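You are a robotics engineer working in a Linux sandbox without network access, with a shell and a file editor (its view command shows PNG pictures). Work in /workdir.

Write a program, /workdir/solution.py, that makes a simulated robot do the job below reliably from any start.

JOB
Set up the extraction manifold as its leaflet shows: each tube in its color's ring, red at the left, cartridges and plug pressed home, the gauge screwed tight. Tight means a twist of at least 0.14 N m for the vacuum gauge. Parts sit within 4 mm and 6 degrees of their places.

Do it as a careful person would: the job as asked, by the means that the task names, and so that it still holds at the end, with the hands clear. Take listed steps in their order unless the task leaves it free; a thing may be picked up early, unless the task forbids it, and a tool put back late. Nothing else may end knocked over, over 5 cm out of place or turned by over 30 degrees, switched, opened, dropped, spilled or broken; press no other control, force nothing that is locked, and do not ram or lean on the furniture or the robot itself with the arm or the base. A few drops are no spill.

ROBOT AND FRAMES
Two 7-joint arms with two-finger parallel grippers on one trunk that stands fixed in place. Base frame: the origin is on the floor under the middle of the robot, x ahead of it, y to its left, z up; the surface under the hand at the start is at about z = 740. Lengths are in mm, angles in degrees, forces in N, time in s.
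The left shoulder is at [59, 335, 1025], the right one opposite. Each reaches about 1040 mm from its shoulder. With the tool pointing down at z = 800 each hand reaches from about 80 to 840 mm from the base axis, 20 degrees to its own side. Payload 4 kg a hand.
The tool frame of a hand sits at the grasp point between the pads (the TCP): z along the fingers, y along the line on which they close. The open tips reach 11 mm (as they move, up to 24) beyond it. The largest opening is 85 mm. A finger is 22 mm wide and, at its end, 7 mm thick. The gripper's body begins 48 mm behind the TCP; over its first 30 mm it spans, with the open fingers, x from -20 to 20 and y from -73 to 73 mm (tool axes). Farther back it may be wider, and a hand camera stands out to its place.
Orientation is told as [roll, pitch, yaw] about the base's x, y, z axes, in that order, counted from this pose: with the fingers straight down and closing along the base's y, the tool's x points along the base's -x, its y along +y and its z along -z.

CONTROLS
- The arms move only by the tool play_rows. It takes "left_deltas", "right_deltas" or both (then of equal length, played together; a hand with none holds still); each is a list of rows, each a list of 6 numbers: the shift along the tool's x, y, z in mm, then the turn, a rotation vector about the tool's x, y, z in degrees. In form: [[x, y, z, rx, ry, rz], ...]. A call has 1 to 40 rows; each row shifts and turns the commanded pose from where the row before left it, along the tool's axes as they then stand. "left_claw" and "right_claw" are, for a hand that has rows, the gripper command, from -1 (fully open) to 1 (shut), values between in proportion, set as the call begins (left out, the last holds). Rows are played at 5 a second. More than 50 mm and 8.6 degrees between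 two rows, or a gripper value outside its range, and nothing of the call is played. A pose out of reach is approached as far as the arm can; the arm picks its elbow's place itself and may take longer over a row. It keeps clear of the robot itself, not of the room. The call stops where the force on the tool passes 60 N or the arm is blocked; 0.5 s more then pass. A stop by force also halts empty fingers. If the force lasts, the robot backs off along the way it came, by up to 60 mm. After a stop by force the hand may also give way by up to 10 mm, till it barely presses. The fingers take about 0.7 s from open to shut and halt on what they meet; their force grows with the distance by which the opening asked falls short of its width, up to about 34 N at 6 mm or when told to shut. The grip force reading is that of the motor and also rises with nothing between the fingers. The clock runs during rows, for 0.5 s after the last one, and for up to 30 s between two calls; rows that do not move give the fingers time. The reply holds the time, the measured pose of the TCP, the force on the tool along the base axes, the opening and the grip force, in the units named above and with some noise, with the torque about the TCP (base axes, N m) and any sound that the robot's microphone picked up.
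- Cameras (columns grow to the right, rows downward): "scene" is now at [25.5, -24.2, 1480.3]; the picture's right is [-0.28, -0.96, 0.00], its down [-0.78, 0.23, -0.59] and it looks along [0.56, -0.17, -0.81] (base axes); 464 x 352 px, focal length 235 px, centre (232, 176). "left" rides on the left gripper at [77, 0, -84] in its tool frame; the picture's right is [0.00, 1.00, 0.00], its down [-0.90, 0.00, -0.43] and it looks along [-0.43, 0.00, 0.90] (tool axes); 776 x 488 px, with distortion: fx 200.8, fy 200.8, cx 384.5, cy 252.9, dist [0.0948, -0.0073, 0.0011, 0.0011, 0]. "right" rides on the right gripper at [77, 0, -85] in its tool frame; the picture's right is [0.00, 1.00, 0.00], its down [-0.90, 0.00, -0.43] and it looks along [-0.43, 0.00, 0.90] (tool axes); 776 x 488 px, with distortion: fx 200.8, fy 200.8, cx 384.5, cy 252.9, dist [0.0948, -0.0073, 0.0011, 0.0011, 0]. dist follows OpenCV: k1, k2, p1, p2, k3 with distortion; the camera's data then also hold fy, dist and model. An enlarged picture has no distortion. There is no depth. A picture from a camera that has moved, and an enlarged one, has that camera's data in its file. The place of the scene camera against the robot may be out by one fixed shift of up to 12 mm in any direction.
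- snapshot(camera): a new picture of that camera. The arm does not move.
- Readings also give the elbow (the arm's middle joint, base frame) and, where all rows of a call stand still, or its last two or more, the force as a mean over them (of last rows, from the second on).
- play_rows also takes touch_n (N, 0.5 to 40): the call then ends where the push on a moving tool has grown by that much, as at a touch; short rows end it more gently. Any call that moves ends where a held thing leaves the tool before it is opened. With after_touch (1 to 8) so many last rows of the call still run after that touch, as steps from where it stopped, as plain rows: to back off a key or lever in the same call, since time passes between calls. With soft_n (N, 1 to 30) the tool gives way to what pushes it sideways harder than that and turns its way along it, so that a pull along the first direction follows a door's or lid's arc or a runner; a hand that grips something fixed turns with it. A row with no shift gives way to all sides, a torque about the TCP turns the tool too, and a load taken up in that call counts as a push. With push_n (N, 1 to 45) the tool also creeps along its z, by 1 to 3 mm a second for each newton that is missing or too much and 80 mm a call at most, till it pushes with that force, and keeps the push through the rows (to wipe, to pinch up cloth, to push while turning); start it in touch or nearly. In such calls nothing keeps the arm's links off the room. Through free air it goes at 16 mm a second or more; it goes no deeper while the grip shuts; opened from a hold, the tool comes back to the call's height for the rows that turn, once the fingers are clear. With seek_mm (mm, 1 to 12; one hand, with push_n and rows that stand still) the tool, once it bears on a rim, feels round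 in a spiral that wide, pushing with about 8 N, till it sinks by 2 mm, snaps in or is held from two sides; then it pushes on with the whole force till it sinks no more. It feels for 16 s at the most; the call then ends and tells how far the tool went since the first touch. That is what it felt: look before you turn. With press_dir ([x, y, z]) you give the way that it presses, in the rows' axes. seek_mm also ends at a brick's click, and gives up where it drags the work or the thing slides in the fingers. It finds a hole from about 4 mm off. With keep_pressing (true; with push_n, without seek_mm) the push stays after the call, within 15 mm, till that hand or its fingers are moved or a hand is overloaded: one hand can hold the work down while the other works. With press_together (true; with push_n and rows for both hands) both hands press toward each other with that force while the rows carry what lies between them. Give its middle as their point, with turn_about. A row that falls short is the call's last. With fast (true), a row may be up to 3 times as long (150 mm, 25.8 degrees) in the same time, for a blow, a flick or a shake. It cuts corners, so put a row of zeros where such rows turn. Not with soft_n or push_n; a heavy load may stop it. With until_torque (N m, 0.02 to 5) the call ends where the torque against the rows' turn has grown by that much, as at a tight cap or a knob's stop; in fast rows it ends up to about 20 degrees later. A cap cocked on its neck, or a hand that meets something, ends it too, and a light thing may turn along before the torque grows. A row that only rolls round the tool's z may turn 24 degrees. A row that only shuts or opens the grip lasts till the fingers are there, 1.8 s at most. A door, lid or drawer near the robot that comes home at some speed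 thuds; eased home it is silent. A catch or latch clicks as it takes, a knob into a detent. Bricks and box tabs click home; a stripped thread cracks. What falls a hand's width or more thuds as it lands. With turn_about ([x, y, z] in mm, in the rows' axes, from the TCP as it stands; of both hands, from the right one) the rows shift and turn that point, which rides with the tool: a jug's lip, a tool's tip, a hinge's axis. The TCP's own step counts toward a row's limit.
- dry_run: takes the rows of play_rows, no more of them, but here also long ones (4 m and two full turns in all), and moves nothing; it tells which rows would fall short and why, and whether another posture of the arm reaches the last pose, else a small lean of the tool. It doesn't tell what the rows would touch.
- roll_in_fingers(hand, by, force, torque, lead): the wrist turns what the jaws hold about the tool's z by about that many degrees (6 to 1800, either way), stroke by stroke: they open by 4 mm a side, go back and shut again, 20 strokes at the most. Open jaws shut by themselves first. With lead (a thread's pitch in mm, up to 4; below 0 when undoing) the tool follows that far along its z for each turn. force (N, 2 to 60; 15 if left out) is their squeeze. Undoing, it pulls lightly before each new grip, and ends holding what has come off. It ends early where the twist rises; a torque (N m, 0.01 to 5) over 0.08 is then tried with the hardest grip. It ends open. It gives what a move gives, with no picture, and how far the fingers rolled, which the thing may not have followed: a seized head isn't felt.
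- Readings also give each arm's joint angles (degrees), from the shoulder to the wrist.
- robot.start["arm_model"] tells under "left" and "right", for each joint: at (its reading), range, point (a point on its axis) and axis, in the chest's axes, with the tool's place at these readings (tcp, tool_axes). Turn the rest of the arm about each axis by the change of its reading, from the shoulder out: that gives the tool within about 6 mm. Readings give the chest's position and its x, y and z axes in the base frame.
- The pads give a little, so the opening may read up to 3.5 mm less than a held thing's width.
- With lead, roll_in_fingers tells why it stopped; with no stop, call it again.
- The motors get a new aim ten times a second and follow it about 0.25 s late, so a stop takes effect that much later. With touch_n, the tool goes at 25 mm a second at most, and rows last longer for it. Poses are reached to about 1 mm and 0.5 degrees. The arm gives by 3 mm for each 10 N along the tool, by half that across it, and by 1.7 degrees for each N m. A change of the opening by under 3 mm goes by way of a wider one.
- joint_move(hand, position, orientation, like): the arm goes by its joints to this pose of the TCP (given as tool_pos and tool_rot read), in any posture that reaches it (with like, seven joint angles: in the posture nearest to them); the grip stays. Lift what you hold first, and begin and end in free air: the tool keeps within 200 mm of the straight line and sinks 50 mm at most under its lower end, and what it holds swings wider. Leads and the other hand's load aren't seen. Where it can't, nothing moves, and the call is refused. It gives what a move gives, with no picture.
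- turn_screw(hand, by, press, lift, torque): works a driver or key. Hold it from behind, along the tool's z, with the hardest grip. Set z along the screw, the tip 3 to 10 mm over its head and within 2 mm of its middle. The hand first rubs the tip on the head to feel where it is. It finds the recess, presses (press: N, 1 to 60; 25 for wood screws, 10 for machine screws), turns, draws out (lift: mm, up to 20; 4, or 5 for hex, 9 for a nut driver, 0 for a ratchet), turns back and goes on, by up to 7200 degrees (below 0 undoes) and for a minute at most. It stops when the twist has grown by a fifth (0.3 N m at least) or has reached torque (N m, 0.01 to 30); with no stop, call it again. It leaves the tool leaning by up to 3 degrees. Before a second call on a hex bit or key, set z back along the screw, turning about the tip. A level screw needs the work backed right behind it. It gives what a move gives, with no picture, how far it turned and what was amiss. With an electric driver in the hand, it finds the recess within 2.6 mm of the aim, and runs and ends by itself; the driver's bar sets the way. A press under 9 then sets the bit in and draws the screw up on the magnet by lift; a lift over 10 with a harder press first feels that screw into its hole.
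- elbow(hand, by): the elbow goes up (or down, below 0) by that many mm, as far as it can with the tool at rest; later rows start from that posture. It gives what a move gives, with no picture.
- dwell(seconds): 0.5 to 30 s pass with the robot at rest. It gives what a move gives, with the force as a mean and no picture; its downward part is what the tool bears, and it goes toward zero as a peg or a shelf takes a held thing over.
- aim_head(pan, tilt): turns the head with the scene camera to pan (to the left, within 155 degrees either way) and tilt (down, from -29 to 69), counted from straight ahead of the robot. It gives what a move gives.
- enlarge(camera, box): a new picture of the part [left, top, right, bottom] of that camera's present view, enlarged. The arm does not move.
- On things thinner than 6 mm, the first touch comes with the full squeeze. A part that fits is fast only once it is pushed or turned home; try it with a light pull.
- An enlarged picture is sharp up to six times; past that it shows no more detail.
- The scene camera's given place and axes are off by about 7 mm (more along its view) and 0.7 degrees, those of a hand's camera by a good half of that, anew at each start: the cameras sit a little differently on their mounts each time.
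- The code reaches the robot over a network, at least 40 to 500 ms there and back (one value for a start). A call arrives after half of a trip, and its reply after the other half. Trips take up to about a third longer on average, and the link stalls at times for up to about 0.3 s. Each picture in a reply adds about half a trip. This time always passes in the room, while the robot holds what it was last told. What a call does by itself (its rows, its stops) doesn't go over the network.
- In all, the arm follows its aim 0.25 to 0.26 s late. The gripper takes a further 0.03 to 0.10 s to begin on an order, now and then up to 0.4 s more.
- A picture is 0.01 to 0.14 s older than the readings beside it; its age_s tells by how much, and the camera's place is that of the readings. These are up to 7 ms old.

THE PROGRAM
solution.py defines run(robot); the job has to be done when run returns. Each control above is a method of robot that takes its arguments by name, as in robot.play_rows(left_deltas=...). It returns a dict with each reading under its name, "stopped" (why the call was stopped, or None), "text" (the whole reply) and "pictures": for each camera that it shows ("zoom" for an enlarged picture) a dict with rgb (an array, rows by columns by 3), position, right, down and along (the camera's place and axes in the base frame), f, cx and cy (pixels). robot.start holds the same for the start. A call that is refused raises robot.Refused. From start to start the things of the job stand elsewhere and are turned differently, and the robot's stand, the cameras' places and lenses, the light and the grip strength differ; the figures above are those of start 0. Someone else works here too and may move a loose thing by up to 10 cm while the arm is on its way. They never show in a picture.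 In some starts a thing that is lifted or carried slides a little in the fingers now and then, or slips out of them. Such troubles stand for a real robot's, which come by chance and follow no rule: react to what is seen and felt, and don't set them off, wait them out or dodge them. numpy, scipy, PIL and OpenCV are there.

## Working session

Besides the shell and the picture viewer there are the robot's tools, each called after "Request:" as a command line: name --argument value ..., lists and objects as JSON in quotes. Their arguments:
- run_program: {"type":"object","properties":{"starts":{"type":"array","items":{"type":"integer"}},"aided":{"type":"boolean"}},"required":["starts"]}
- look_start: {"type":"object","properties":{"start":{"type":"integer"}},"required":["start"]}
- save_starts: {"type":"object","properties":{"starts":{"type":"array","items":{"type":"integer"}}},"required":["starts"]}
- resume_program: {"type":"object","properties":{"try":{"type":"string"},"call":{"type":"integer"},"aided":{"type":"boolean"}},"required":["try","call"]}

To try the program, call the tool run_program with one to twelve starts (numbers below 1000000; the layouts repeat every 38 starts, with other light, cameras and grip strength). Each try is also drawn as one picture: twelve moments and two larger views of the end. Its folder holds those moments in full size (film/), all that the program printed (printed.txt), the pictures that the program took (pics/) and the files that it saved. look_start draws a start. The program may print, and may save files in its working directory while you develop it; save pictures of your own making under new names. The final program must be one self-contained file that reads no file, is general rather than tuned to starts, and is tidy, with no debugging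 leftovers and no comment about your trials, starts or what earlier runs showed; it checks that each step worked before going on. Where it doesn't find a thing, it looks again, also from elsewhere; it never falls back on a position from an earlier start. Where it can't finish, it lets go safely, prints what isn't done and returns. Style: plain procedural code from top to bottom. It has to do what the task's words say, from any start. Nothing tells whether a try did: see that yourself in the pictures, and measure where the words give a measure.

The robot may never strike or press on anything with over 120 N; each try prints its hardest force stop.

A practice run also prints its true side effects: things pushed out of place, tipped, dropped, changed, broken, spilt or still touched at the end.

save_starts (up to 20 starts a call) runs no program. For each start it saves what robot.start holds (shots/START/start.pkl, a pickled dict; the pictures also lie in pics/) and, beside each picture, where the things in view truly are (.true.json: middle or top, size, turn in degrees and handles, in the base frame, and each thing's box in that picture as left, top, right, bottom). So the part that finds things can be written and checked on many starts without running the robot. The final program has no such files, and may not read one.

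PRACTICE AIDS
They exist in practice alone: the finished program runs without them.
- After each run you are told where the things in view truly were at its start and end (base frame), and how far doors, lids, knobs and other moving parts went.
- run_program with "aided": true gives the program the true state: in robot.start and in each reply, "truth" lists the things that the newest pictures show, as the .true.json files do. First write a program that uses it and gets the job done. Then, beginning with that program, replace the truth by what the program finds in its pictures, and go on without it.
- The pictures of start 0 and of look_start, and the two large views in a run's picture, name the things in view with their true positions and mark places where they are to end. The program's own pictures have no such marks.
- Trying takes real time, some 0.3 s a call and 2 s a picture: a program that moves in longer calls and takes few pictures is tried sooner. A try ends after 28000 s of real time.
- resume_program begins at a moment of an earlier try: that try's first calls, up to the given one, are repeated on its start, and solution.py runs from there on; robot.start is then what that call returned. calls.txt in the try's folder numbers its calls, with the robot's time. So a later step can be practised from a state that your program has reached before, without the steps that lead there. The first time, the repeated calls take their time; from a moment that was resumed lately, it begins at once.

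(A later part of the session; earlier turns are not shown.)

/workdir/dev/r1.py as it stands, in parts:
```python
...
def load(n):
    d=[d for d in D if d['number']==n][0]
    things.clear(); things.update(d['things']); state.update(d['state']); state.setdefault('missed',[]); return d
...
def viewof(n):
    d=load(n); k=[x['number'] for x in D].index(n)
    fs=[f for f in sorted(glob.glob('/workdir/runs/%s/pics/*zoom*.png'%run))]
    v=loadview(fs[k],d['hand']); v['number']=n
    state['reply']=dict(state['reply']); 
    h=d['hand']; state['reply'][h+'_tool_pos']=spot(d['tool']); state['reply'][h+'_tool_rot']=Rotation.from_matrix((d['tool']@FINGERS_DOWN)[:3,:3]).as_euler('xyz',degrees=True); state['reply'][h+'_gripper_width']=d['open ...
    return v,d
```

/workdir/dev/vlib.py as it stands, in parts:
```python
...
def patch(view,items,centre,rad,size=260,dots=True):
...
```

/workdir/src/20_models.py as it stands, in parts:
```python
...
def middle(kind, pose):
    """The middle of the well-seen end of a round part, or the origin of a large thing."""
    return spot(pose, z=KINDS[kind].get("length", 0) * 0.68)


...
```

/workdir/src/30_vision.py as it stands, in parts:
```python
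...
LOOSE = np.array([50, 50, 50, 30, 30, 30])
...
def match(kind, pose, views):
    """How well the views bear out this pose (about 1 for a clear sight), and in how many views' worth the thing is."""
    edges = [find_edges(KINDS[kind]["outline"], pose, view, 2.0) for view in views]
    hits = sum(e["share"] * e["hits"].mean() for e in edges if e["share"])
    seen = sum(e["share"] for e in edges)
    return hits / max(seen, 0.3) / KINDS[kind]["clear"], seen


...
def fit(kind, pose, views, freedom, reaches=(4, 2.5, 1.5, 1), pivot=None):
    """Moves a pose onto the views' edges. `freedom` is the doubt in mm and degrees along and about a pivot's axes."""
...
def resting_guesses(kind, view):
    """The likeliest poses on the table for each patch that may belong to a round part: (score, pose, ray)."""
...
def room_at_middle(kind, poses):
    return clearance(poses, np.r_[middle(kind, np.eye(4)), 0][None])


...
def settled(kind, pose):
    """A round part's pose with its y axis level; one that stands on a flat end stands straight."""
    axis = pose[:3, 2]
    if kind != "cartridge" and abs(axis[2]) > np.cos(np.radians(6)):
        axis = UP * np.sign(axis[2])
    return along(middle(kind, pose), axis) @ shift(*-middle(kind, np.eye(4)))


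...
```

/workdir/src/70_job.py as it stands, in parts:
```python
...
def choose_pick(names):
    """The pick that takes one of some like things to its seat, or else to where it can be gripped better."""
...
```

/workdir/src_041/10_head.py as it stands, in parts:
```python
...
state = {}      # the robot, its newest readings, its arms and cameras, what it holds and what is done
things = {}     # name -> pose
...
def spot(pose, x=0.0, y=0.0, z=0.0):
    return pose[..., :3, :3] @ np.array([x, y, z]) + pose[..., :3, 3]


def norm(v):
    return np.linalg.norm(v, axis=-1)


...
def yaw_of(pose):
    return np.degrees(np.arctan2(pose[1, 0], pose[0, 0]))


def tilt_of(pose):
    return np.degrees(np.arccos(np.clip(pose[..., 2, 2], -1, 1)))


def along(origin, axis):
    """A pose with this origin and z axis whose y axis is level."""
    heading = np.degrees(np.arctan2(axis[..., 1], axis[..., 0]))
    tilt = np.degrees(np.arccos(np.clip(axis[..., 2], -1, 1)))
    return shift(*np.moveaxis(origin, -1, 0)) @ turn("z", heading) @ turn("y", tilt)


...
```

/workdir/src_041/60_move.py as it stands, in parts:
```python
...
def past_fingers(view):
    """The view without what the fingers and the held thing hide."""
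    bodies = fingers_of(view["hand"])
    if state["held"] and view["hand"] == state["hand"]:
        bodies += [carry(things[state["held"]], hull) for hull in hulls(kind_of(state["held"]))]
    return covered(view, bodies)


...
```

```bash
cd /workdir && cat dev/r1.py dev/sh.py dev/x_early.py; grep -n -E "SETBACK|DROP|survey|search|PICK" runs/046_start230/log.txt | cut -c1-260 | head -70
```

```text
exec(open('/workdir/dev/vlib.py').read())
run=sys.argv[1]
D=pickle.load(open('/workdir/runs/%s/dumps.pkl'%run,'rb'))
reset(int(run.split('start')[1]))
def load(n):
    d=[d for d in D if d['number']==n][0]
    things.clear(); things.update(d['things']); state.update(d['state']); state.setdefault('missed',[]); return d
def pics(n):
    return [f for f in sorted(glob.glob('/workdir/runs/%s/pics/*.png'%run))]
def viewof(n):
    d=load(n); k=[x['number'] for x in D].index(n)
    fs=[f for f in sorted(glob.glob('/workdir/runs/%s/pics/*zoom*.png'%run))]
    v=loadview(fs[k],d['hand']); v['number']=n
    state['reply']=dict(state['reply']); 
    h=d['hand']; state['reply'][h+'_tool_pos']=spot(d['tool']); state['reply'][h+'_tool_rot']=Rotation.from_matrix((d['tool']@FINGERS_DOWN)[:3,:3]).as_euler('xyz',degrees=True); state['reply'][h+'_gripper_width']=d['opening']
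    return v,d
# sh.py run n1 n2 ... : overlays of fits, montage -> /tmp/m.png ; prints truth vs belief
exec(open('/workdir/dev/r1.py').read())
ims=[]
for a in sys.argv[2:]:
    n=int(a); v,d=viewof(n)
    items=[(("held "*(nm==state["held"]))+kind_of(nm),p) for nm,p in d['fits']]
    im=overlay(v,items); cv2.putText(im,str(n),(5,20),0,0.7,(255,255,0),2); ims.append(im)
H=max(i.shape[0] for i in ims); W=max(i.shape[1] for i in ims); cols=2 if len(ims)>1 else 1
out=np.zeros((H*((len(ims)+cols-1)//cols),W*cols,3),np.uint8)
for k,i in enumerate(ims): out[k//cols*H:k//cols*H+i.shape[0],k%cols*W:k%cols*W+i.shape[1]]=i
Image.fromarray(out).save('/tmp/m.png'); print(out.shape)
# fault injection: opens the fingers early in the carry, for four parts a start
RNG=[None]; LEFT={}
PATIENCE=9
plain_swing=swing
def swing(hand,pose,joints):
    name=state['held']
    if RNG[0] is None:
        rng=RNG[0]=np.random.default_rng(int(abs(state['robot'].start['left_tool_pos'][0]*10)))
        LEFT.update({('rack','lid','lid')[rng.integers(3)]:1, ROUND[rng.integers(4)]:1, ROUND[4+rng.integers(4)]:1, ROUND[8+rng.integers(2)]:1})
    rng=RNG[0]
    if name and hand==state['hand'] and LEFT.get(name,0)>0:
        far=norm((spot(pose)-spot(tool_pose(hand)))[:2])>60
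        if far or rng.random()<.6:
            LEFT[name]-=1
            part=rng.uniform(.1,.4) if far else rng.uniform(.4,.95)
            q=reading(hand,'joint angles'); q=q+part*(joints-q); plain_swing(hand,chain(hand,q),q)
            way=unit((spot(pose)-spot(tool_pose(hand)))*(1,1,0))*rng.uniform(0,20)
            log('DROP',name,spot(things[name]),way); state['held']=None
            follow(hand,[shift(*(way*j+(0,0,3*j)))@state['aim'][hand] for j in (1,2,3)],claw=-0.4)
            state['held']=name; set_fingers(hand,0)
    plain_swing(hand,pose,joints)
29:[18 44] search red tube [(1.12, [605.0, 98.0, 796.0]), (1.12, [605.0, 98.0, 796.0]), (1.1, [605.0, 98.0, 796.0]), (1.04, [605.0, 98.0, 796.0]), (1.03, [605.0, 98.0, 796.0]), (0.85, [605.0, 98.0, 816.0])]
30:[18 44] search yellow tube [(1.05, [517.0, 99.0, 796.0]), (1.04, [517.0, 98.0, 796.0]), (0.68, [473.0, -66.0, 788.0]), (0.67, [472.0, -69.0, 787.0]), (0.66, [457.0, -32.0, 779.0]), (0.65, [443.0, -38.0, 784.0])]
31:[18 44] search green tube [(1.03, [649.0, 98.0, 796.0]), (1.02, [649.0, 98.0, 797.0]), (1.02, [649.0, 98.0, 796.0]), (1.0, [648.0, 98.0, 796.0]), (1.0, [648.0, 98.0, 796.0]), (0.98, [649.0, 99.0, 796.0])]
32:[18 44] search blue tube [(1.11, [561.0, 98.0, 796.0]), (1.11, [561.0, 98.0, 796.0]), (1.1, [561.0, 98.0, 796.0]), (1.08, [560.0, 98.0, 796.0]), (1.03, [560.0, 98.0, 796.0]), (0.98, [561.0, 98.0, 796.0])]
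33:[18 44] search cartridge [(1.24, [652.0, 51.0, 795.0]), (1.23, [608.0, 52.0, 795.0]), (1.18, [563.0, 51.0, 795.0]), (1.16, [564.0, 51.0, 795.0]), (1.01, [437.0, 71.0, 749.0]), (1.0, [437.0, 71.0, 749.0])]
34:[18 44] search plug [(1.16, [743.0, 39.0, 759.0]), (1.16, [743.0, 39.0, 759.0]), (1.16, [743.0, 39.0, 759.0]), (1.16, [743.0, 39.0, 759.0]), (1.16, [743.0, 39.0, 759.0]), (1.16, [743.0, 39.0, 759.0])]
35:[18 44] search gauge [(1.1, [742.0, 188.0, 765.0]), (1.1, [742.0, 188.0, 765.0]), (1.1, [742.0, 188.0, 765.0]), (1.1, [742.0, 188.0, 765.0]), (1.07, [741.0, 188.0, 765.0]), (0.89, [743.0, 188.0, 765.0])]
36:[18 44] survey 0 missing [] 
52:[18 44] PICK rack right cost 3.3 w 24.0 tilt 8 part [ 625.6 -386.5  740. ] pitch -8
67:[40 98] PICK red tube right cost 2.6 w 16.0 tilt 10 part [604.8  97.9 744.9] pitch -10
82:[63 147] PICK yellow tube right cost 2.0 w 16.0 tilt 10 part [516.9  98.5 744.9] pitch -10
90:[75 171] DROP yellow tube [484.2  48.8 893.6] [-5.  -5.9 -0. ]
92:[78 175] SETBACK the yellow tube has slipped out of the fingers
129:[97 230] search yellow tube [(0.67, [457.0, -32.0, 779.0]), (0.66, [478.0, -78.0, 782.0]), (0.64, [475.0, -69.0, 783.0]), (0.64, [448.0, -39.0, 781.0]), (0.64, [472.0, -67.0, 786.0]), (0.63, [439.0, -35.0, 785.0])]
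130:[97 230] survey 0 missing ['yellow tube'] 
182:[117 280] search yellow tube [(0.68, [457.0, -32.0, 779.0]), (0.67, [443.0, -33.0, 782.0]), (0.64, [472.0, -67.0, 784.0]), (0.64, [478.0, -75.0, 781.0]), (0.64, [457.0, -37.0, 781.0]), (0.63, [478.0, -78.0, 783.0])]
183:[117 280] survey 1 missing ['yellow tube'] 
198:[117 280] SETBACK the yellow tube is not in sight
236:[136 335] search yellow tube [(0.69, [457.0, -32.0, 780.0]), (0.67, [439.0, -29.0, 787.0]), (0.65, [457.0, -28.0, 780.0]), (0.65, [480.0, -77.0, 780.0]), (0.64, [440.0, -36.0, 785.0]), (0.64, [487.0, -59.0, 784.0])]
237:[136 335] survey 0 missing ['yellow tube'] 
289:[156 387] search yellow tube [(0.69, [458.0, -31.0, 780.0]), (0.68, [457.0, -29.0, 780.0]), (0.64, [457.0, -36.0, 782.0]), (0.64, [479.0, -75.0, 781.0]), (0.63, [478.0, -77.0, 782.0]), (0.63, [477.0, -73.0, 781.0])]
290:[156 387] survey 1 missing ['yellow tube'] 
305:[156 387] SETBACK the yellow tube is not in sight
343:[175 441] search yellow tube [(0.69, [457.0, -32.0, 778.0]), (0.66, [445.0, -37.0, 782.0]), (0.65, [472.0, -69.0, 790.0]), (0.64, [479.0, -79.0, 782.0]), (0.64, [459.0, -28.0, 781.0]), (0.64, [489.0, -60.0, 789.0])]
344:[175 441] survey 0 missing ['yellow tube'] 
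396:[195 492] search yellow tube [(0.67, [457.0, -32.0, 779.0]), (0.65, [443.0, -33.0, 782.0]), (0.65, [457.0, -36.0, 781.0]), (0.65, [479.0, -75.0, 780.0]), (0.65, [442.0, -36.0, 782.0]), (0.63, [472.0, -69.0, 789.0])]
397:[195 492] survey 1 missing ['yellow tube'] 
412:[195 492] SETBACK the yellow tube is not in sight
450:[214 547] search yellow tube [(0.71, [458.0, -33.0, 780.0]), (0.67, [458.0, -28.0, 780.0]), (0.66, [486.0, -60.0, 782.0]), (0.66, [439.0, -30.0, 787.0]), (0.65, [440.0, -35.0, 784.0]), (0.64, [456.0, -37.0, 780.0])]
451:[214 547] survey 0 missing ['yellow tube'] 
503:[234 598] search yellow tube [(0.68, [457.0, -32.0, 780.0]), (0.65, [443.0, -33.0, 782.0]), (0.65, [457.0, -36.0, 781.0]), (0.64, [475.0, -68.0, 782.0]), (0.64, [458.0, -28.0, 781.0]), (0.63, [440.0, -35.0, 783.0])]
504:[234 598] survey 1 missing ['yellow tube'] 
519:[234 598] SETBACK the yellow tube is not in sight
557:[253 654] search yellow tube [(0.67, [439.0, -35.0, 785.0]), (0.67, [457.0, -31.0, 779.0]), (0.66, [441.0, -37.0, 785.0]), (0.65, [479.0, -79.0, 782.0]), (0.65, [479.0, -79.0, 781.0]), (0.65, [457.0, -37.0, 781.0])]
558:[253 654] survey 0 missing ['yellow tube'] 
610:[273 707] search yellow tube [(0.68, [457.0, -31.0, 779.0]), (0.65, [440.0, -35.0, 784.0]), (0.65, [443.0, -34.0, 782.0]), (0.65, [479.0, -76.0, 782.0]), (0.65, [441.0, -37.0, 784.0]), (0.64, [479.0, -75.0, 781.0])]
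611:[273 707] survey 1 missing ['yellow tube'] 
626:[273 707] SETBACK the yellow tube is not in sight
664:[292 761] search yellow tube [(0.71, [457.0, -32.0, 779.0]), (0.68, [444.0, -36.0, 781.0]), (0.66, [439.0, -35.0, 785.0]), (0.64, [479.0, -78.0, 781.0]), (0.64, [486.0, -60.0, 783.0]), (0.63, [490.0, -71.0, 780.0])]
665:[292 761] survey 0 missing [] 
681:[292 761] PICK yellow tube right cost 10.2 w 16.0 tilt 9 part [477.9  22.5 805.2] pitch -100
687:[303 793] SETBACK the fingers did not get hold of the yellow tube
724:[321 839] search yellow tube [(0.73, [458.0, -33.0, 780.0]), (0.7, [457.0, -30.0, 779.0]), (0.68, [457.0, -37.0, 781.0]), (0.66, [445.0, -37.0, 782.0]), (0.66, [440.0, -35.0, 785.0]), (0.65, [448.0, -40.0, 780.0])]
725:[321 839] survey 0 missing ['yellow tube'] 
777:[340 890] search yellow tube [(0.69, [458.0, -32.0, 779.0]), (0.66, [443.0, -33.0, 782.0]), (0.66, [444.0, -36.0, 781.0]), (0.65, [457.0, -37.0, 781.0]), (0.64, [480.0, -77.0, 782.0]), (0.63, [440.0, -35.0, 785.0])]
778:[340 890] survey 1 missing ['yellow tube'] 
793:[340 890] SETBACK the yellow tube is not in sight
831:[359 946] search yellow tube [(0.7, [457.0, -32.0, 780.0]), (0.64, [478.0, -77.0, 783.0]), (0.63, [486.0, -59.0, 784.0]), (0.63, [486.0, -58.0, 788.0]), (0.62, [474.0, -67.0, 783.0]), (0.61, [490.0, -61.0, 787.0])]
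832:[359 946] survey 0 missing ['yellow tube'] 
884:[379 997] search yellow tube [(0.68, [457.0, -31.0, 779.0]), (0.66, [443.0, -33.0, 782.0]), (0.65, [443.0, -36.0, 782.0]), (0.65, [457.0, -36.0, 781.0]), (0.63, [472.0, -67.0, 786.0]), (0.62, [486.0, -59.0, 784.0])]
885:[379 997] survey 1 missing ['yellow tube'] 
900:[379 997] SETBACK the yellow tube is not in sight
```

```bash
cd /workdir && grep -n -E "SETBACK|DROP|survey|search gauge|PICK|^  gauge" runs/046_start242/log.txt | cut -c1-260 | tail -50
```

```text
291:[189 497] PICK blue tube right cost 2.3 w 16.0 tilt 20 part [639.7 147.3 745.6] pitch -20
306:[212 552] PICK lid right cost 0.7 w 26.0 tilt 0 part [ 709.1 -112.5  740.1] pitch 0
314:[223 581] DROP lid [ 700.  -119.7  827.2] [-16.8  -2.1   0. ]
316:[226 585] SETBACK the lid has slipped out of the fingers
354:[245 640] survey 0 missing [] 
367:  gauge [804.2 171.6 738.5] 0 0 
370:[245 640] PICK lid right cost 1.1 w 26.0 tilt 8 part [ 733.4 -141.9  740. ] pitch -8
385:[267 687] PICK cartridge 1 right cost 2.4 w 15.6 tilt 40 part [723.1  94.3 744.5] pitch -40
401:[290 745] PICK cartridge 3 right cost 2.4 w 15.6 tilt 40 part [678.9  97.5 744.7] pitch -40
417:[314 802] PICK cartridge 2 right cost 2.7 w 15.6 tilt 41 part [635.3 101.1 744.4] pitch -40
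433:[338 858] PICK cartridge 4 left cost 5.9 w 22.0 tilt 57 part [440.8  66.8 747.1] pitch -30
441:[348 883] DROP cartridge 4 [448.8  68.9 987.1] [-13.8  -4.9   0. ]
443:[351 888] SETBACK the cartridge 4 has slipped out of the fingers
465:[369 940] survey 0 missing [] 
477:  gauge [803.7 171.8 739.2] 0 0 
481:[369 940] PICK cartridge 4 left cost 6.9 w 22.0 tilt 37 part [438.8 122.6 747.2] pitch 50
497:[391 1005] PICK plug right cost 4.0 w 16.0 tilt 20 part [730.3  38.9 739.2] pitch -20
503:[402 1032] SETBACK the fingers did not get hold of the plug
523:[421 1085] survey 0 missing [] 
534:  gauge [804.3 171.9 738.4] 0 0 
539:[421 1085] PICK plug right cost 11.2 w 16.0 tilt 4 part [670.  -54.6 749.3] pitch 100
553:[442 1141] PICK plug right cost 6.5 w 16.0 tilt 50 part [453.9  46.1 748. ] pitch -40
568:[469 1207] PICK gauge right cost 2.4 w 40.0 tilt 40 part [804.3 171.9 738.4] pitch -40
576:[481 1235] DROP gauge [794.  163.7 845.5] [-1.8 -0.9  0. ]
578:[484 1240] SETBACK the gauge has slipped out of the fingers
595:[503 1293] search gauge [(0.78, [854.0, 128.0, 750.0]), (0.4, [850.0, 131.0, 758.0]), (0.39, [828.0, 30.0, 775.0]), (0.36, [833.0, 120.0, 765.0]), (0.34, [836.0, 130.0, 770.0]), (0.31, [825.0, 29.0, 773.0])]
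596:[503 1293] survey 0 missing [] 
611:  gauge [854.3 128.3 774.5] 180 0
612:[503 1293] SETBACK no grip reaches the gauge
631:[522 1358] survey 0 missing [] 
646:  gauge [854.1 128.7 774.9] 180 0
647:[522 1358] SETBACK no grip reaches the gauge
666:[541 1418] survey 0 missing [] 
681:  gauge [854.  128.4 774.7] 180 0
682:[541 1418] SETBACK no grip reaches the gauge
701:[560 1478] survey 0 missing [] 
716:  gauge [854.  128.7 774.7] 180 0
717:[560 1478] SETBACK no grip reaches the gauge
736:[579 1539] survey 0 missing [] 
751:  gauge [854.9 128.3 774. ] 180 0
752:[579 1539] SETBACK no grip reaches the gauge
771:[598 1599] survey 0 missing [] 
786:  gauge [854.3 128.4 774.5] 180 0
787:[598 1599] SETBACK no grip reaches the gauge
806:[617 1658] survey 0 missing [] 
821:  gauge [854.3 128.6 774.5] 180 0
822:[617 1658] SETBACK no grip reaches the gauge
841:[636 1718] survey 0 missing [] 
856:  gauge [853.2 128.6 775.2] 180 0
857:[636 1718] PICK gauge left cost 16.1 w 40.0 tilt 50 part [853.2 128.6 775.2] pitch -130
```

```bash
cd /workdir && export OMP_NUM_THREADS=1 OPENBLAS_NUM_THREADS=1; tail -32 runs/046_start242/log.txt | cut -c1-220; cat dev/vlib.py; grep -n "survey" runs/046_start230/log.txt | head -3; python - <<'E'
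import pickle
D=pickle.load(open('/workdir/runs/046_start230/dumps.pkl','rb'))
print([(d['number'],d['hand']) for d in D][:45])
D=pickle.load(open('/workdir/runs/046_start242/dumps.pkl','rb'))
print([(d['number'],d['hand']) for d in D if 480<d['number']<525], [d['number'] for d in D][-12:])
E
```

```text
  leaflet [ 817.7 -100.   744.5] 60 -0 
  tank [554.4 -82.6 740.4] 0 -99 
  holder [685.5 118.5 740. ] 0 -94 
  rack [554.3 -82.9 754.2] 0 -99 
  red tube [563.5 -26.6 758.2] 0 21 
  yellow tube [557.4 -64.1 758.2] 0 -54 
  blue tube [ 545.2 -139.2  758.2] 0 6 
  cartridge 1 [562.5 -26.8 860.2] 0 21 
  cartridge 2 [ 544.6 -139.4  860.2] 0 -24 
  cartridge 3 [ 550.6 -101.9  860.2] 0 21 
  green tube [ 551.3 -101.6  758.2] 0 81 
  lid [553.6 -83.1 816.7] 0 -99 
  cartridge 4 [556.5 -64.3 860.2] 0 -99 
  plug [ 559.3 -218.9  781.9] 0 96 
  gauge [853.2 128.6 775.2] 180 0
[636 1718] PICK gauge left cost 16.1 w 40.0 tilt 50 part [853.2 128.6 775.2] pitch -130
[636 1718] route 0
[640 1734] track gauge [[1.32, 1.0]] [ 1.1 -0.  -0. ] 640
[642 1740] at gauge [-0.5  0.7 -1.  -0.2  0.2  0.1] [0.2 0.3 0.2] opening 52.0
[643 1741] grip 39.8 41.4 [-0.4  0.3  1. ]
[645 1745] put cost inf
[645 1745] put cost 3.8
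[645 1745] route 2
[646 1748] REFUSED left [ -2.7  58.9  -2.   35.6 -46.4  66.6  75.4] [ 14.4  19.8   0.   98.2 -45.8  59.9 -81.3] [ 465.    32.4 1035.4]
[649 1762] route 0
[650 1766] side view 0.50 [ 355.1 -189.5  976.3] tilt 47
[652 1766] held held gauge [[1.21, 1.0], [1.26, 0.65]] [39 16 15 15 39 39 25 16 11  8] 0 [-0.8 -0.3 -1.3 -0.1  1.8 -0.3] 651
[655 1776]   ! [] stopped in row 20 (left hand): the force on the tool changed by as much as was asked; the commanded pose now l
[655 1776] lowered 0.0 off [0.1 1.4] [ 0.9 -1.5 -0.3] True
[658 1780] route 0
[660 1786] route 0
[661 1790] END cpu 124 11 None
import sys,glob,json,pickle,time
sys.path.insert(0,'/workdir')
from dev.truth import truth
from PIL import Image
for f in sorted(glob.glob('/workdir/src/*.py')): exec(compile(open(f).read(),f,'exec'))
np.set_printoptions(suppress=True,precision=2,linewidth=200)
VERBOSE=[False]
def log(*a):
    if VERBOSE[0]: print(*a)
def note_fit(*a): pass
def loadview(f,hand):
    d=json.load(open(f[:-4]+'.json')); d['rgb']=np.array(Image.open(f).convert('RGB')); v=new_view(hand,d); v['rgb']=d['rgb']; v['file']=f; v['number']=0; return v
def survey_views(s): return [loadview(f,'right' if i<4 else 'left') for i,f in enumerate(sorted(glob.glob('/workdir/data/s%d/*.png'%s)))]
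class Fake: pass
def reset(s=0):
    r=Fake(); r.start=pickle.load(open('/workdir/shots/%d/start.pkl'%(s%38),'rb')); begin(r)
def overlay(view,items,scale=1,dots=True):
    im=cv2.resize(view['rgb'],None,fx=scale,fy=scale,interpolation=cv2.INTER_CUBIC)
    for kind,pose in items if dots else []:
        e=find_edges(KINDS[kind]['outline'],pose,view,2.0); _,p,_,_,_,sh=trace(KINDS[kind]['outline'],pose,view)
        for u,w in zip(p[sh],e['hits']):
            good=w>.4
            cv2.circle(im,tuple(np.round(((u+.5)*scale-.5)*16).astype(int)),22,(0,255,0) if good else (255,0,255),-1,cv2.LINE_AA,4)
    return im
def patch(view,items,centre,rad,size=260,dots=True):
    px,d,_=project(view,np.array(centre,float)); r=rad*view['f']/d; k=size/(2*r)
    M=np.array([[k,0,size/2-k*px[0]],[0,k,size/2-k*px[1]]]); im=cv2.warpAffine(view['rgb'],M,(size,size),flags=cv2.INTER_CUBIC)
    for kind,pose in items if dots else []:
        e=find_edges(KINDS[kind]['outline'],pose,view,2.0); _,p,_,_,_,sh=trace(KINDS[kind]['outline'],pose,view)
        for u,w in zip(p[sh],e['hits']):
            good=w>.4
            cv2.circle(im,tuple(np.round((M@np.r_[u,1])*16).astype(int)),20,(0,255,0) if good else (255,0,255),-1,cv2.LINE_AA,4)
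    return im
STARTS=[3,6,8,12,15,17,22,26,27,30]
36:[18 44] survey 0 missing [] 
130:[97 230] survey 0 missing ['yellow tube'] 
183:[117 280] survey 1 missing ['yellow tube'] 
[(3, 'right'), (5, 'right'), (7, 'right'), (9, 'right'), (12, 'left'), (14, 'left'), (16, 'left'), (18, 'left'), (23, 'right'), (32, 'left'), (33, 'right'), (40, 'right'), (46, 'right'), (55, 'left'), (56, 'right'), (63, 'right'), (69, 'right'), (80, 'right'), (83, 'right'), (85, 'right'), (87, 'right'), (91, 'left'), (93, 'left'), (95, 'left'), (97, 'left'), (101, 'right'), (104, 'right'), (106, 'right'), (108, 'right'), (111, 'left'), (113, 'left'), (115, 'left'), (117, 'left'), (120, 'right'), (123, 'right'), (125, 'right'), (127, 'right'), (130, 'left'), (132, 'left'), (134, 'left'), (136, 'left'), (140, 'right'), (143, 'right'), (145, 'right'), (147, 'right')]
[(487, 'right'), (490, 'right'), (492, 'right'), (494, 'right'), (497, 'left'), (499, 'left'), (501, 'left'), (503, 'left'), (506, 'right'), (509, 'right'), (511, 'right'), (513, 'right'), (516, 'left'), (518, 'left'), (520, 'left'), (522, 'left')] [617, 620, 623, 625, 627, 630, 632, 634, 636, 640, 651, 652]
```

View /workdir/runs/046_start230/film.png

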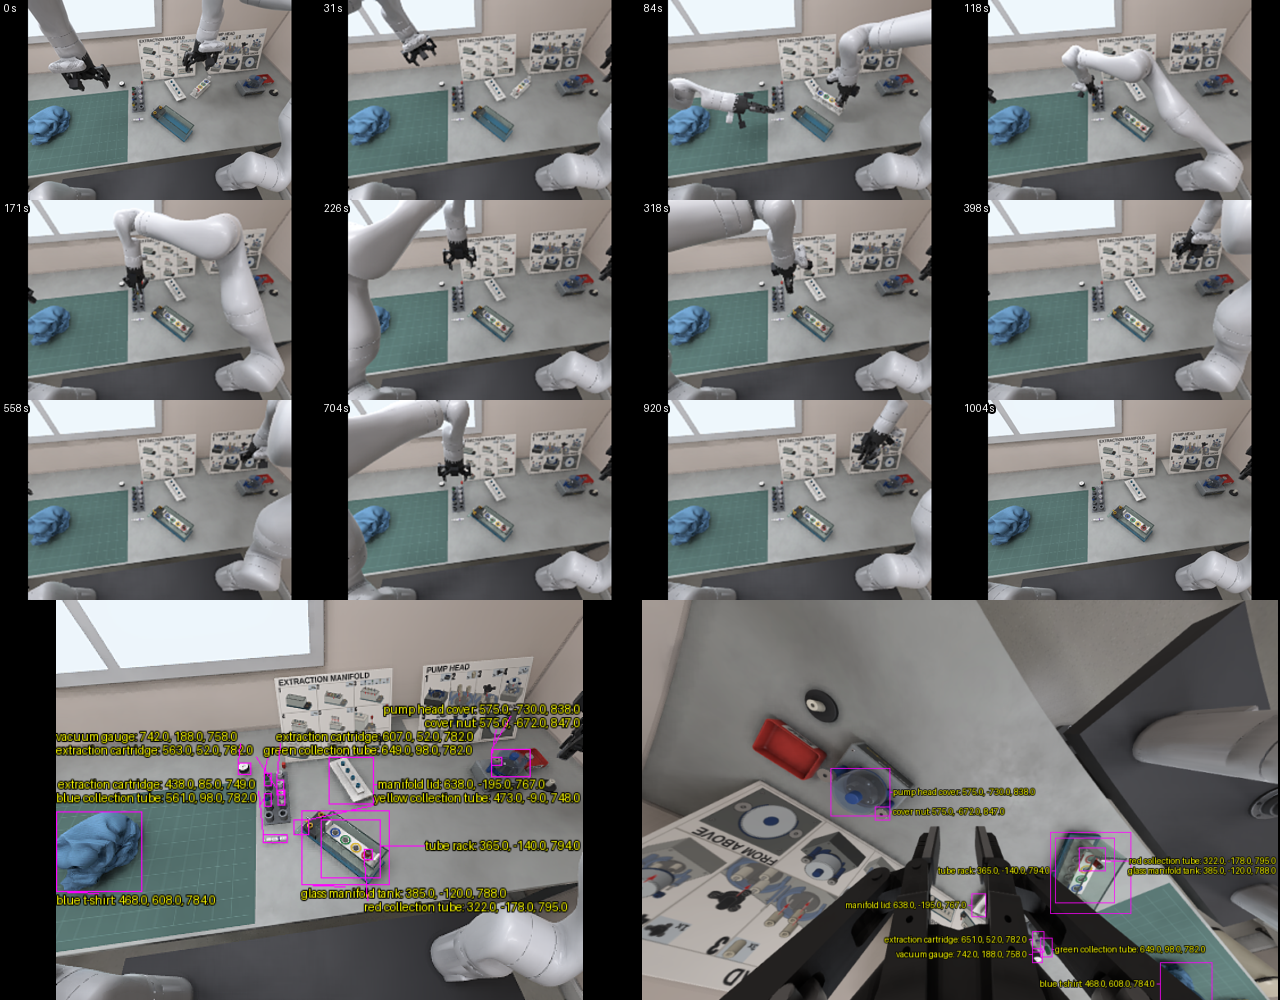

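```bash
cd /workdir && export OMP_NUM_THREADS=1 OPENBLAS_NUM_THREADS=1; cat > /tmp/t1.py <<'E'
import sys; sys.argv=['x','046_start230']
exec(open('/workdir/dev/r1.py').read())
ims=[]
for n in (80,83,85,87,91,93,95,97,101,104,106,108,111,113,115,117):
    v,d=viewof(n); ims.append(patch(v,[],(473,-9,748),70,240,False))
out=np.vstack([np.hstack(ims[k:k+4]) for k in range(0,16,4)])
Image.fromarray(out).save('/tmp/m.png')
E
python /tmp/t1.py
```

```text
(no output)
```

View /tmp/m.png

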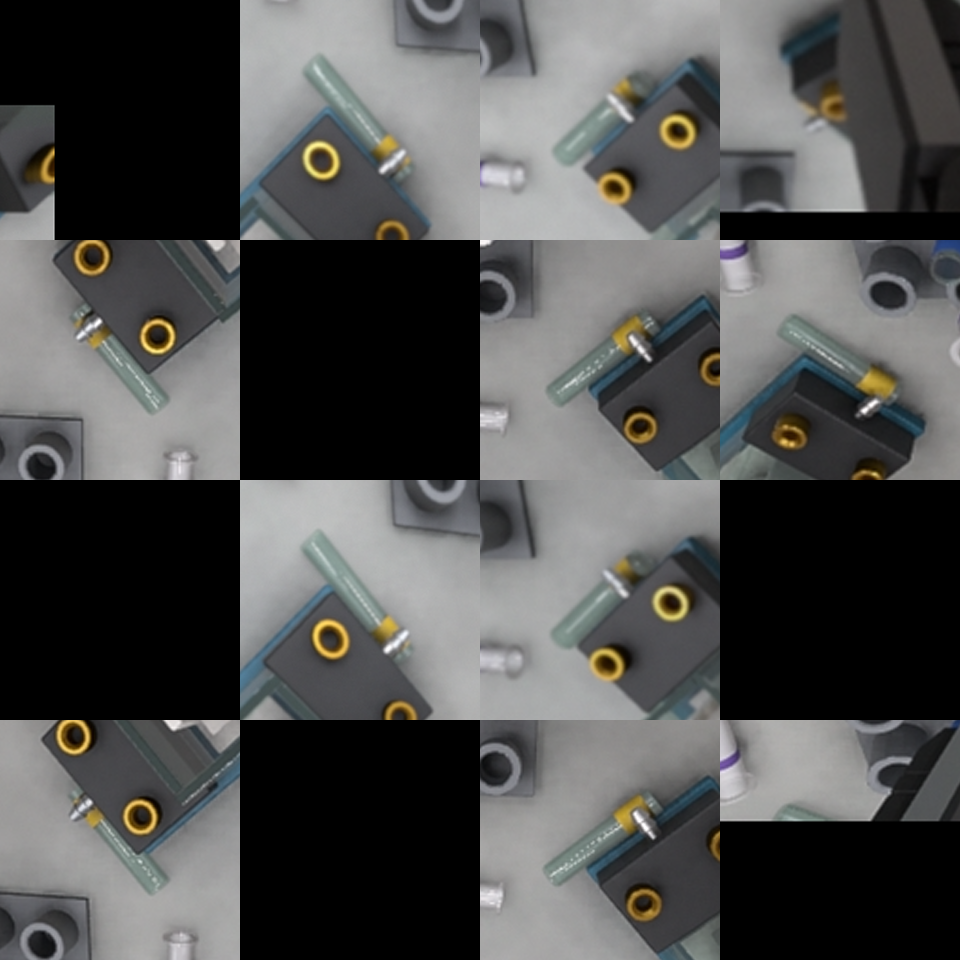

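```bash
cd /workdir && export OMP_NUM_THREADS=1 OPENBLAS_NUM_THREADS=1; cat > /tmp/t2.py <<'E'
import sys; sys.argv=['x','046_start230']
exec(open('/workdir/dev/r1.py').read())
vs=[]
for n in (80,83,85,87,91,93,95,97):
    v,d=viewof(n); vs.append(past_fingers(v))
state.setdefault('fallen',set())
T=things['tank']; print(spot(T),yaw_of(T))
best=[]
for s in (1,-1):
    ax=T[:3,1]*s
    p=along(np.array([473,-9,748.])-37.5*ax,ax)
    p=fit('yellow tube',p,vs,LOOSE); print(s,spot(p),p[:3,2],match('yellow tube',p,vs),[np.round(match('yellow tube',p,[v]),2).tolist() for v in vs], room_at_middle('yellow tube',p))
    best.append((match('yellow tube',p,vs)[0],p))
p=max(best,key=lambda x:x[0])[1]
for v in vs:
    g=resting_guesses('yellow tube',v)
    print([(round(float(s),2),middle('yellow tube',q).round().tolist()) for s,q,r in g if norm(middle('yellow tube',q)-middle('yellow tube',p))<25][:3], len(g), round(float(g[-1][0]),2) if g else None)
things['yellow tube']=settled('yellow tube',p)
try:
    pl=choose_pick(['yellow tube']); print(pl['cost'],pl['width'],pl['hand'],180-tilt_of(pl['tool']))
except Setback as e: print(e)
E
python /tmp/t2.py
```

```text
[ 364.78 -138.43  740.12] 41.19857008434047
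1 [499.39 -38.76 742.2 ] [-0.66  0.75  0.06] (np.float64(0.22911164183879473), np.float64(5.095238095238095)) [[0.0, 0.0], [0.14, 1.0], [0.21, 1.0], [0.36, 0.1], [0.24, 1.0], [0.0, 0.0], [0.21, 1.0], [0.26, 1.0]] 8.522886138497483
-1 [448.6   18.63 745.77] [ 0.66 -0.75  0.03] (np.float64(0.8317336040640075), np.float64(5.857142857142858)) [[0.02, 0.1], [0.8, 1.0], [0.58, 1.0], [0.48, 0.76], [0.83, 1.0], [0.0, 0.0], [1.18, 1.0], [1.11, 1.0]] 8.614363175511528
[(0.42, [492.0, -38.0, 754.0])] 15 0.24
[(0.78, [492.0, -20.0, 764.0])] 18 0.4
[(0.54, [495.0, -31.0, 765.0])] 15 0.54
[] 18 0.12
[] 18 0.39
[] 6 0.3
[] 12 0.29
[(0.94, [483.0, -23.0, 754.0]), (0.88, [483.0, -27.0, 754.0]), (0.87, [497.0, -30.0, 754.0])] 18 0.16
14.355945006929026 75.0 right 1.5673818509358455
```

```bash
cd /workdir && grep -n -E "SETBACK|DROP|search fallen|PICK|^  lid|at lid|track lid" runs/046_start228/log.txt | cut -c1-220 | tail -42;  grep -n -E "SETBACK|DROP|PICK|HELD UP|lowered|twist" runs/046_start238/log.txt | cut -c1-200 | sed -n 1,75p
```

```text
194:[171 356] at lid [ 0.  -0.7 -0.5 -0.1 -0.1  0.1] [-0.4  0.8 -0.1] opening 38.0
198:[175 362] DROP lid [ 605.5 -124.1  899.5] [-3.9  0.  -0. ]
199:[178 366] SETBACK the lid has slipped out of the fingers
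250:  lid [ 728.5 -129.2  740. ] 0 92 
253:[196 412] PICK lid right cost 1.5 w 26.0 tilt 8 part [ 728.5 -129.2  740. ] pitch -8
256:[201 425] track lid [[0.52, 0.84]] [ 1.  -1.7  0. ] 201
257:[201 425] SETBACK the lid is not where it was
308:  lid [ 728.4 -129.1  740. ] 0 92 
311:[220 474] PICK lid right cost 1.2 w 26.0 tilt 8 part [ 728.4 -129.1  740. ] pitch 8
314:[225 489] track lid [[0.44, 0.9]] [ 0.1  0.6 -0. ] 225
316:[227 493] at lid [  0.1   0.6 -20.8   0.1  -0.2   0.3] [ 0.1 -1.7  0.7] opening 38.0
317:[229 496] SETBACK the way to the lid is blocked
368:  lid [ 728.3 -129.1  740. ] 0 92 
371:[247 538] PICK lid right cost 1.7 w 26.0 tilt 8 part [ 728.3 -129.1  740. ] pitch 8
374:[252 553] track lid [[0.43, 0.9]] [ 0.4  0.5 -0. ] 252
376:[254 556] at lid [ -0.    0.5 -20.6  -0.1  -0.3  -0.1] [-0.7 -1.1  0.9] opening 38.0
377:[256 559] SETBACK the way to the lid is blocked
428:  lid [ 728.5 -129.1  740. ] 0 92 
431:[274 602] PICK lid right cost 1.9 w 26.0 tilt 8 part [ 728.5 -129.1  740. ] pitch -8
434:[279 613] track lid [[0.51, 0.84]] [ 0.9 -1.7  0. ] 279
436:[281 616] at lid [ -0.1  -0.6 -20.6   0.5  -0.1   0.2] [-0.8 -0.2  0.5] opening 38.0
437:[283 619] SETBACK the way to the lid is blocked
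488:  lid [ 728.3 -129.1  740. ] 0 92 
491:[302 667] PICK lid right cost 1.3 w 26.0 tilt 8 part [ 728.3 -129.1  740. ] pitch -8
494:[307 676] track lid [[0.5, 0.84]] [ 0.9 -1.8  0. ] 307
496:[309 680] at lid [ -0.7  -0.2 -20.4   0.3   0.    0.3] [-2.   0.   1.7] opening 38.0
497:[311 683] SETBACK the way to the lid is blocked
548:  lid [ 728.6 -129.1  740. ] 0 92 
551:[330 730] PICK lid right cost 2.1 w 26.0 tilt 8 part [ 728.6 -129.1  740. ] pitch -8
554:[335 741] track lid [[0.52, 0.84]] [ 0.9 -1.8  0. ] 335
556:[337 745] at lid [ -0.7  -0.4 -20.4   0.2  -0.1   0.1] [-0.9  0.9  2.8] opening 38.0
557:[339 747] SETBACK the way to the lid is blocked
608:  lid [ 728.8 -128.8  740. ] 0 92 
611:[358 795] PICK lid right cost 2.4 w 26.0 tilt 8 part [ 728.8 -128.8  740. ] pitch -8
614:[363 806] track lid [[0.53, 0.84]] [ 1.  -2.1  0. ] 363
616:[365 810] at lid [ -1.1  -0.9 -20.6   0.2   0.    0.2] [-1.  -0.4  1. ] opening 38.0
617:[367 813] SETBACK the way to the lid is blocked
668:  lid [ 728.9 -128.9  740. ] 0 92 
671:[386 861] PICK lid right cost 2.1 w 26.0 tilt 0 part [ 728.9 -128.9  740. ] pitch -0
674:[391 870] track lid [[0.53, 0.85]] [ 1.6 -0.9 -0. ] 391
676:[393 874] at lid [  0.5  -0.1 -20.7   0.1  -0.    0.2] [-1.2 -1.1  1.3] opening 38.0
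677:[395 876] SETBACK the way to the lid is blocked
52:[18 44] PICK rack right cost 2.9 w 24.0 tilt 0 part [ 724.9 -386.9  740. ] pitch 0
65:[36 101] lowered 0.1 off [0.  0.6] [-0.8 -0.2  0.5] True
67:[40 105] PICK red tube right cost 2.8 w 16.0 tilt 20 part [657.2 178.7 745. ] pitch -20
80:[59 150] lowered -0.3 off [-0.3 -0. ] [-0.9 -0.2  0.6] True
82:[63 154] PICK yellow tube right cost 2.0 w 16.0 tilt 10 part [569.5 165.  745. ] pitch -10
90:[74 174] DROP yellow tube [559.1 149.7 853. ] [-6.4 -4.3  0. ]
91:[77 178] SETBACK the yellow tube has slipped out of the fingers
145:[94 218] PICK yellow tube left cost 9.3 w 16.0 tilt 11 part [509.2 157.3 747.5] pitch 80
158:[113 272] lowered 0.7 off [-0.1  0.2] [ 0.6 -1.5  0.5] True
159:[116 276] PICK yellow tube left cost 2.2 w 16.0 tilt 0 part [570.2 165.  745.1] pitch 0
172:[137 319] lowered -0.3 off [-0.5  0.2] [-0.2  0.7  0.5] True
174:[141 322] PICK green tube left cost 1.8 w 16.0 tilt 0 part [700.7 185.  744.6] pitch 0
187:[160 358] lowered 0.1 off [0.6 0. ] [0.6 0.2 0.3] True
189:[164 362] PICK blue tube left cost 2.3 w 16.0 tilt 10 part [613.8 172.1 745.5] pitch -10
202:[183 400] lowered 3.8 off [0.  0.5] [-0.4  0.9  0.8] True
204:[185 402] lowered 3.7 off [-0.4 -0.8] [0.4 0.6 0.4] True
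206:[187 405] lowered 4.1 off [1.  0.4] [-0.1 -0.6 -0.5] True
208:[189 408] lowered 3.8 off [-0.5 -0.1] [0.1 0.1 0.8] True
210:[191 410] lowered 3.7 off [-0.1  0.5] [0.8 0.8 0.2] True
212:[193 413] lowered 3.9 off [ 0.1 -0.9] [0.2 0.6 0.4] True
214:[195 416] lowered 3.8 off [0.3 0.1] [ 2.4 -0.1  0.1] True
216:[197 418] lowered 3.7 off [-0.7  0.2] [1.2 0.9 0.6] True
218:[199 421] lowered 3.8 off [-0.2  0. ] [-0.2 -0.2  0.3] True
220:[201 424] lowered 3.9 off [ 0.6 -0.5] [-0.3  0.5  0.4] True
222:[203 426] lowered 3.7 off [ 0.6 -0.5] [0.2 0.1 1.7] True
224:[205 429] lowered 3.5 off [-0.4  0.4] [0.5 0.1 0.4] True
226:[207 431] lowered 3.7 off [0.2 0.3] [ 0.9  1.1 -0.2] True
227:[211 439] SETBACK the blue tube does not go in
236:[221 457] lowered 3.7 off [0.3 0.3] [0.3 0.2 0.2] True
238:[223 460] lowered 4.1 off [-0.3 -0.2] [0.2 0.  0.3] True
240:[225 462] lowered 3.8 off [ 1.4 -0.3] [ 2.1 -0.5  1.3] True
242:[227 465] lowered 7.0 off [-0.2  0.1] [ 1.7 -0.9 -0.8] True
244:[229 468] lowered 3.8 off [-1.5 -1. ] [ 1.2  1.1 -0.2] True
246:[231 470] lowered 3.9 off [-0.   0.8] [-0.2 -1.1 -0.3] True
248:[233 473] lowered 3.7 off [ 1.1 -0.2] [ 0.9 -0.9  0.3] True
250:[235 475] lowered 6.2 off [ 0.5 -0.6] [ 2.2 -1.4 -1.1] True
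252:[237 478] lowered 3.7 off [-0.5 -0.3] [ 1.5 -0.8 -0.1] True
254:[239 480] lowered 3.9 off [-0.6  0.7] [0.1 0.1 0.2] True
256:[241 482] lowered 8.1 off [1.3 0.9] [ 2.4 -0.1 -0.6] True
258:[243 485] lowered 4.0 off [-0.1 -0.2] [ 0.4 -0.1 -0.1] True
260:[245 488] lowered 4.6 off [-0.5  0.3] [ 2.8 -0.4 -0.3] True
261:[249 496] SETBACK the blue tube does not go in
269:[257 509] lowered 44.0 off [ 0.1 -0.5] [ 0.1  0.4 -0.3] True
271:[259 514] lowered 5.1 off [0.1 1.2] [ 1.  -0.7  0.2] True
273:[261 517] lowered 5.0 off [ 0.2 -0.7] [0.3 0.  1. ] True
275:[263 519] lowered 4.7 off [-0.2  0.7] [ 0.4 -0.3  0.6] True
277:[265 522] lowered 4.9 off [ 0.  -0.4] [ 0.2 -0.5  0.4] True
279:[267 524] lowered 5.0 off [-0.4  0.2] [ 0.  -0.4 -0.3] True
281:[269 527] lowered 4.9 off [-0.1 -0.6] [0.7 0.4 0.4] True
283:[271 529] lowered 4.8 off [-0.1  0.1] [ 0.  -1.   0.9] True
285:[273 532] lowered 4.9 off [0.  0.5] [ 0.9 -0.2  0.7] True
287:[275 534] lowered 4.9 off [ 0.  -0.3] [ 0.2 -0.5 -0.1] True
289:[277 536] lowered 4.9 off [ 0.6 -0.4] [-0.1 -0.6 -0.5] True
291:[279 539] lowered 5.0 off [-0.6 -0.1] [-0.3 -0.8 -0.2] True
293:[281 541] lowered 5.1 off [ 0.  -0.2] [ 0.6 -0.1 -0.1] True
294:[285 549] SETBACK the blue tube does not go in
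303:[295 575] lowered 9.2 off [0.3 1.3] [-0.4  0.2  0.6] True
305:[297 578] lowered 6.3 off [-0.1  0. ] [0.6 0.2 0.3] True
307:[299 580] lowered 7.6 off [0.5 0.1] [ 0.   1.4 -0.5] True
309:[301 582] lowered 6.3 off [ 0.1 -1.9] [0.5 0.  0.4] True
311:[303 585] lowered 6.2 off [-1.5  0.4] [-0.4 -0.3  0.8] True
313:[305 587] lowered 6.1 off [ 1.3 -1. ] [ 0.  -2.6  0.4] True
315:[307 590] lowered 6.2 off [-0.4  2.3] [0.1 0.2 0.6] True
317:[309 592] lowered 6.4 off [0.2 1.1] [0.5 1.8 1.4] True
319:[311 595] lowered 6.4 off [-0.3 -0.2] [-0.5  1.7  0.3] True
321:[313 597] lowered 6.1 off [ 0.  -0.6] [-0.2  0.1  0.9] True
323:[315 600] lowered 6.2 off [-0.6 -0.2] [0.1 0.8 0.2] True
325:[317 602] lowered 6.4 off [ 0.1 -0.4] [-0.7  0.2  0.9] True
327:[319 604] lowered 9.5 off [-0.4  0.1] [-0.4 -0.5  0.8] True
328:[321 608] SETBACK something is in the way of the blue tube
384:[342 666] lowered 3.9 off [ 1.1 -0.2] [0.4 0.8 1. ] True
385:[345 670] PICK blue tube left cost 2.7 w 16.0 tilt 0 part [576.7 118.  745.3] pitch 0
398:[365 706] lowered -0.3 off [ 1.  -0.1] [0.2 0.8 1.5] True
400:[369 710] PICK lid right cost 1.4 w 26.0 tilt 0 part [ 710.6 -119.4  740.1] pitch 0
408:[381 732] DROP lid [ 618.9 -167.9  899.5] [-9.8 -3.1 -0. ]
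```

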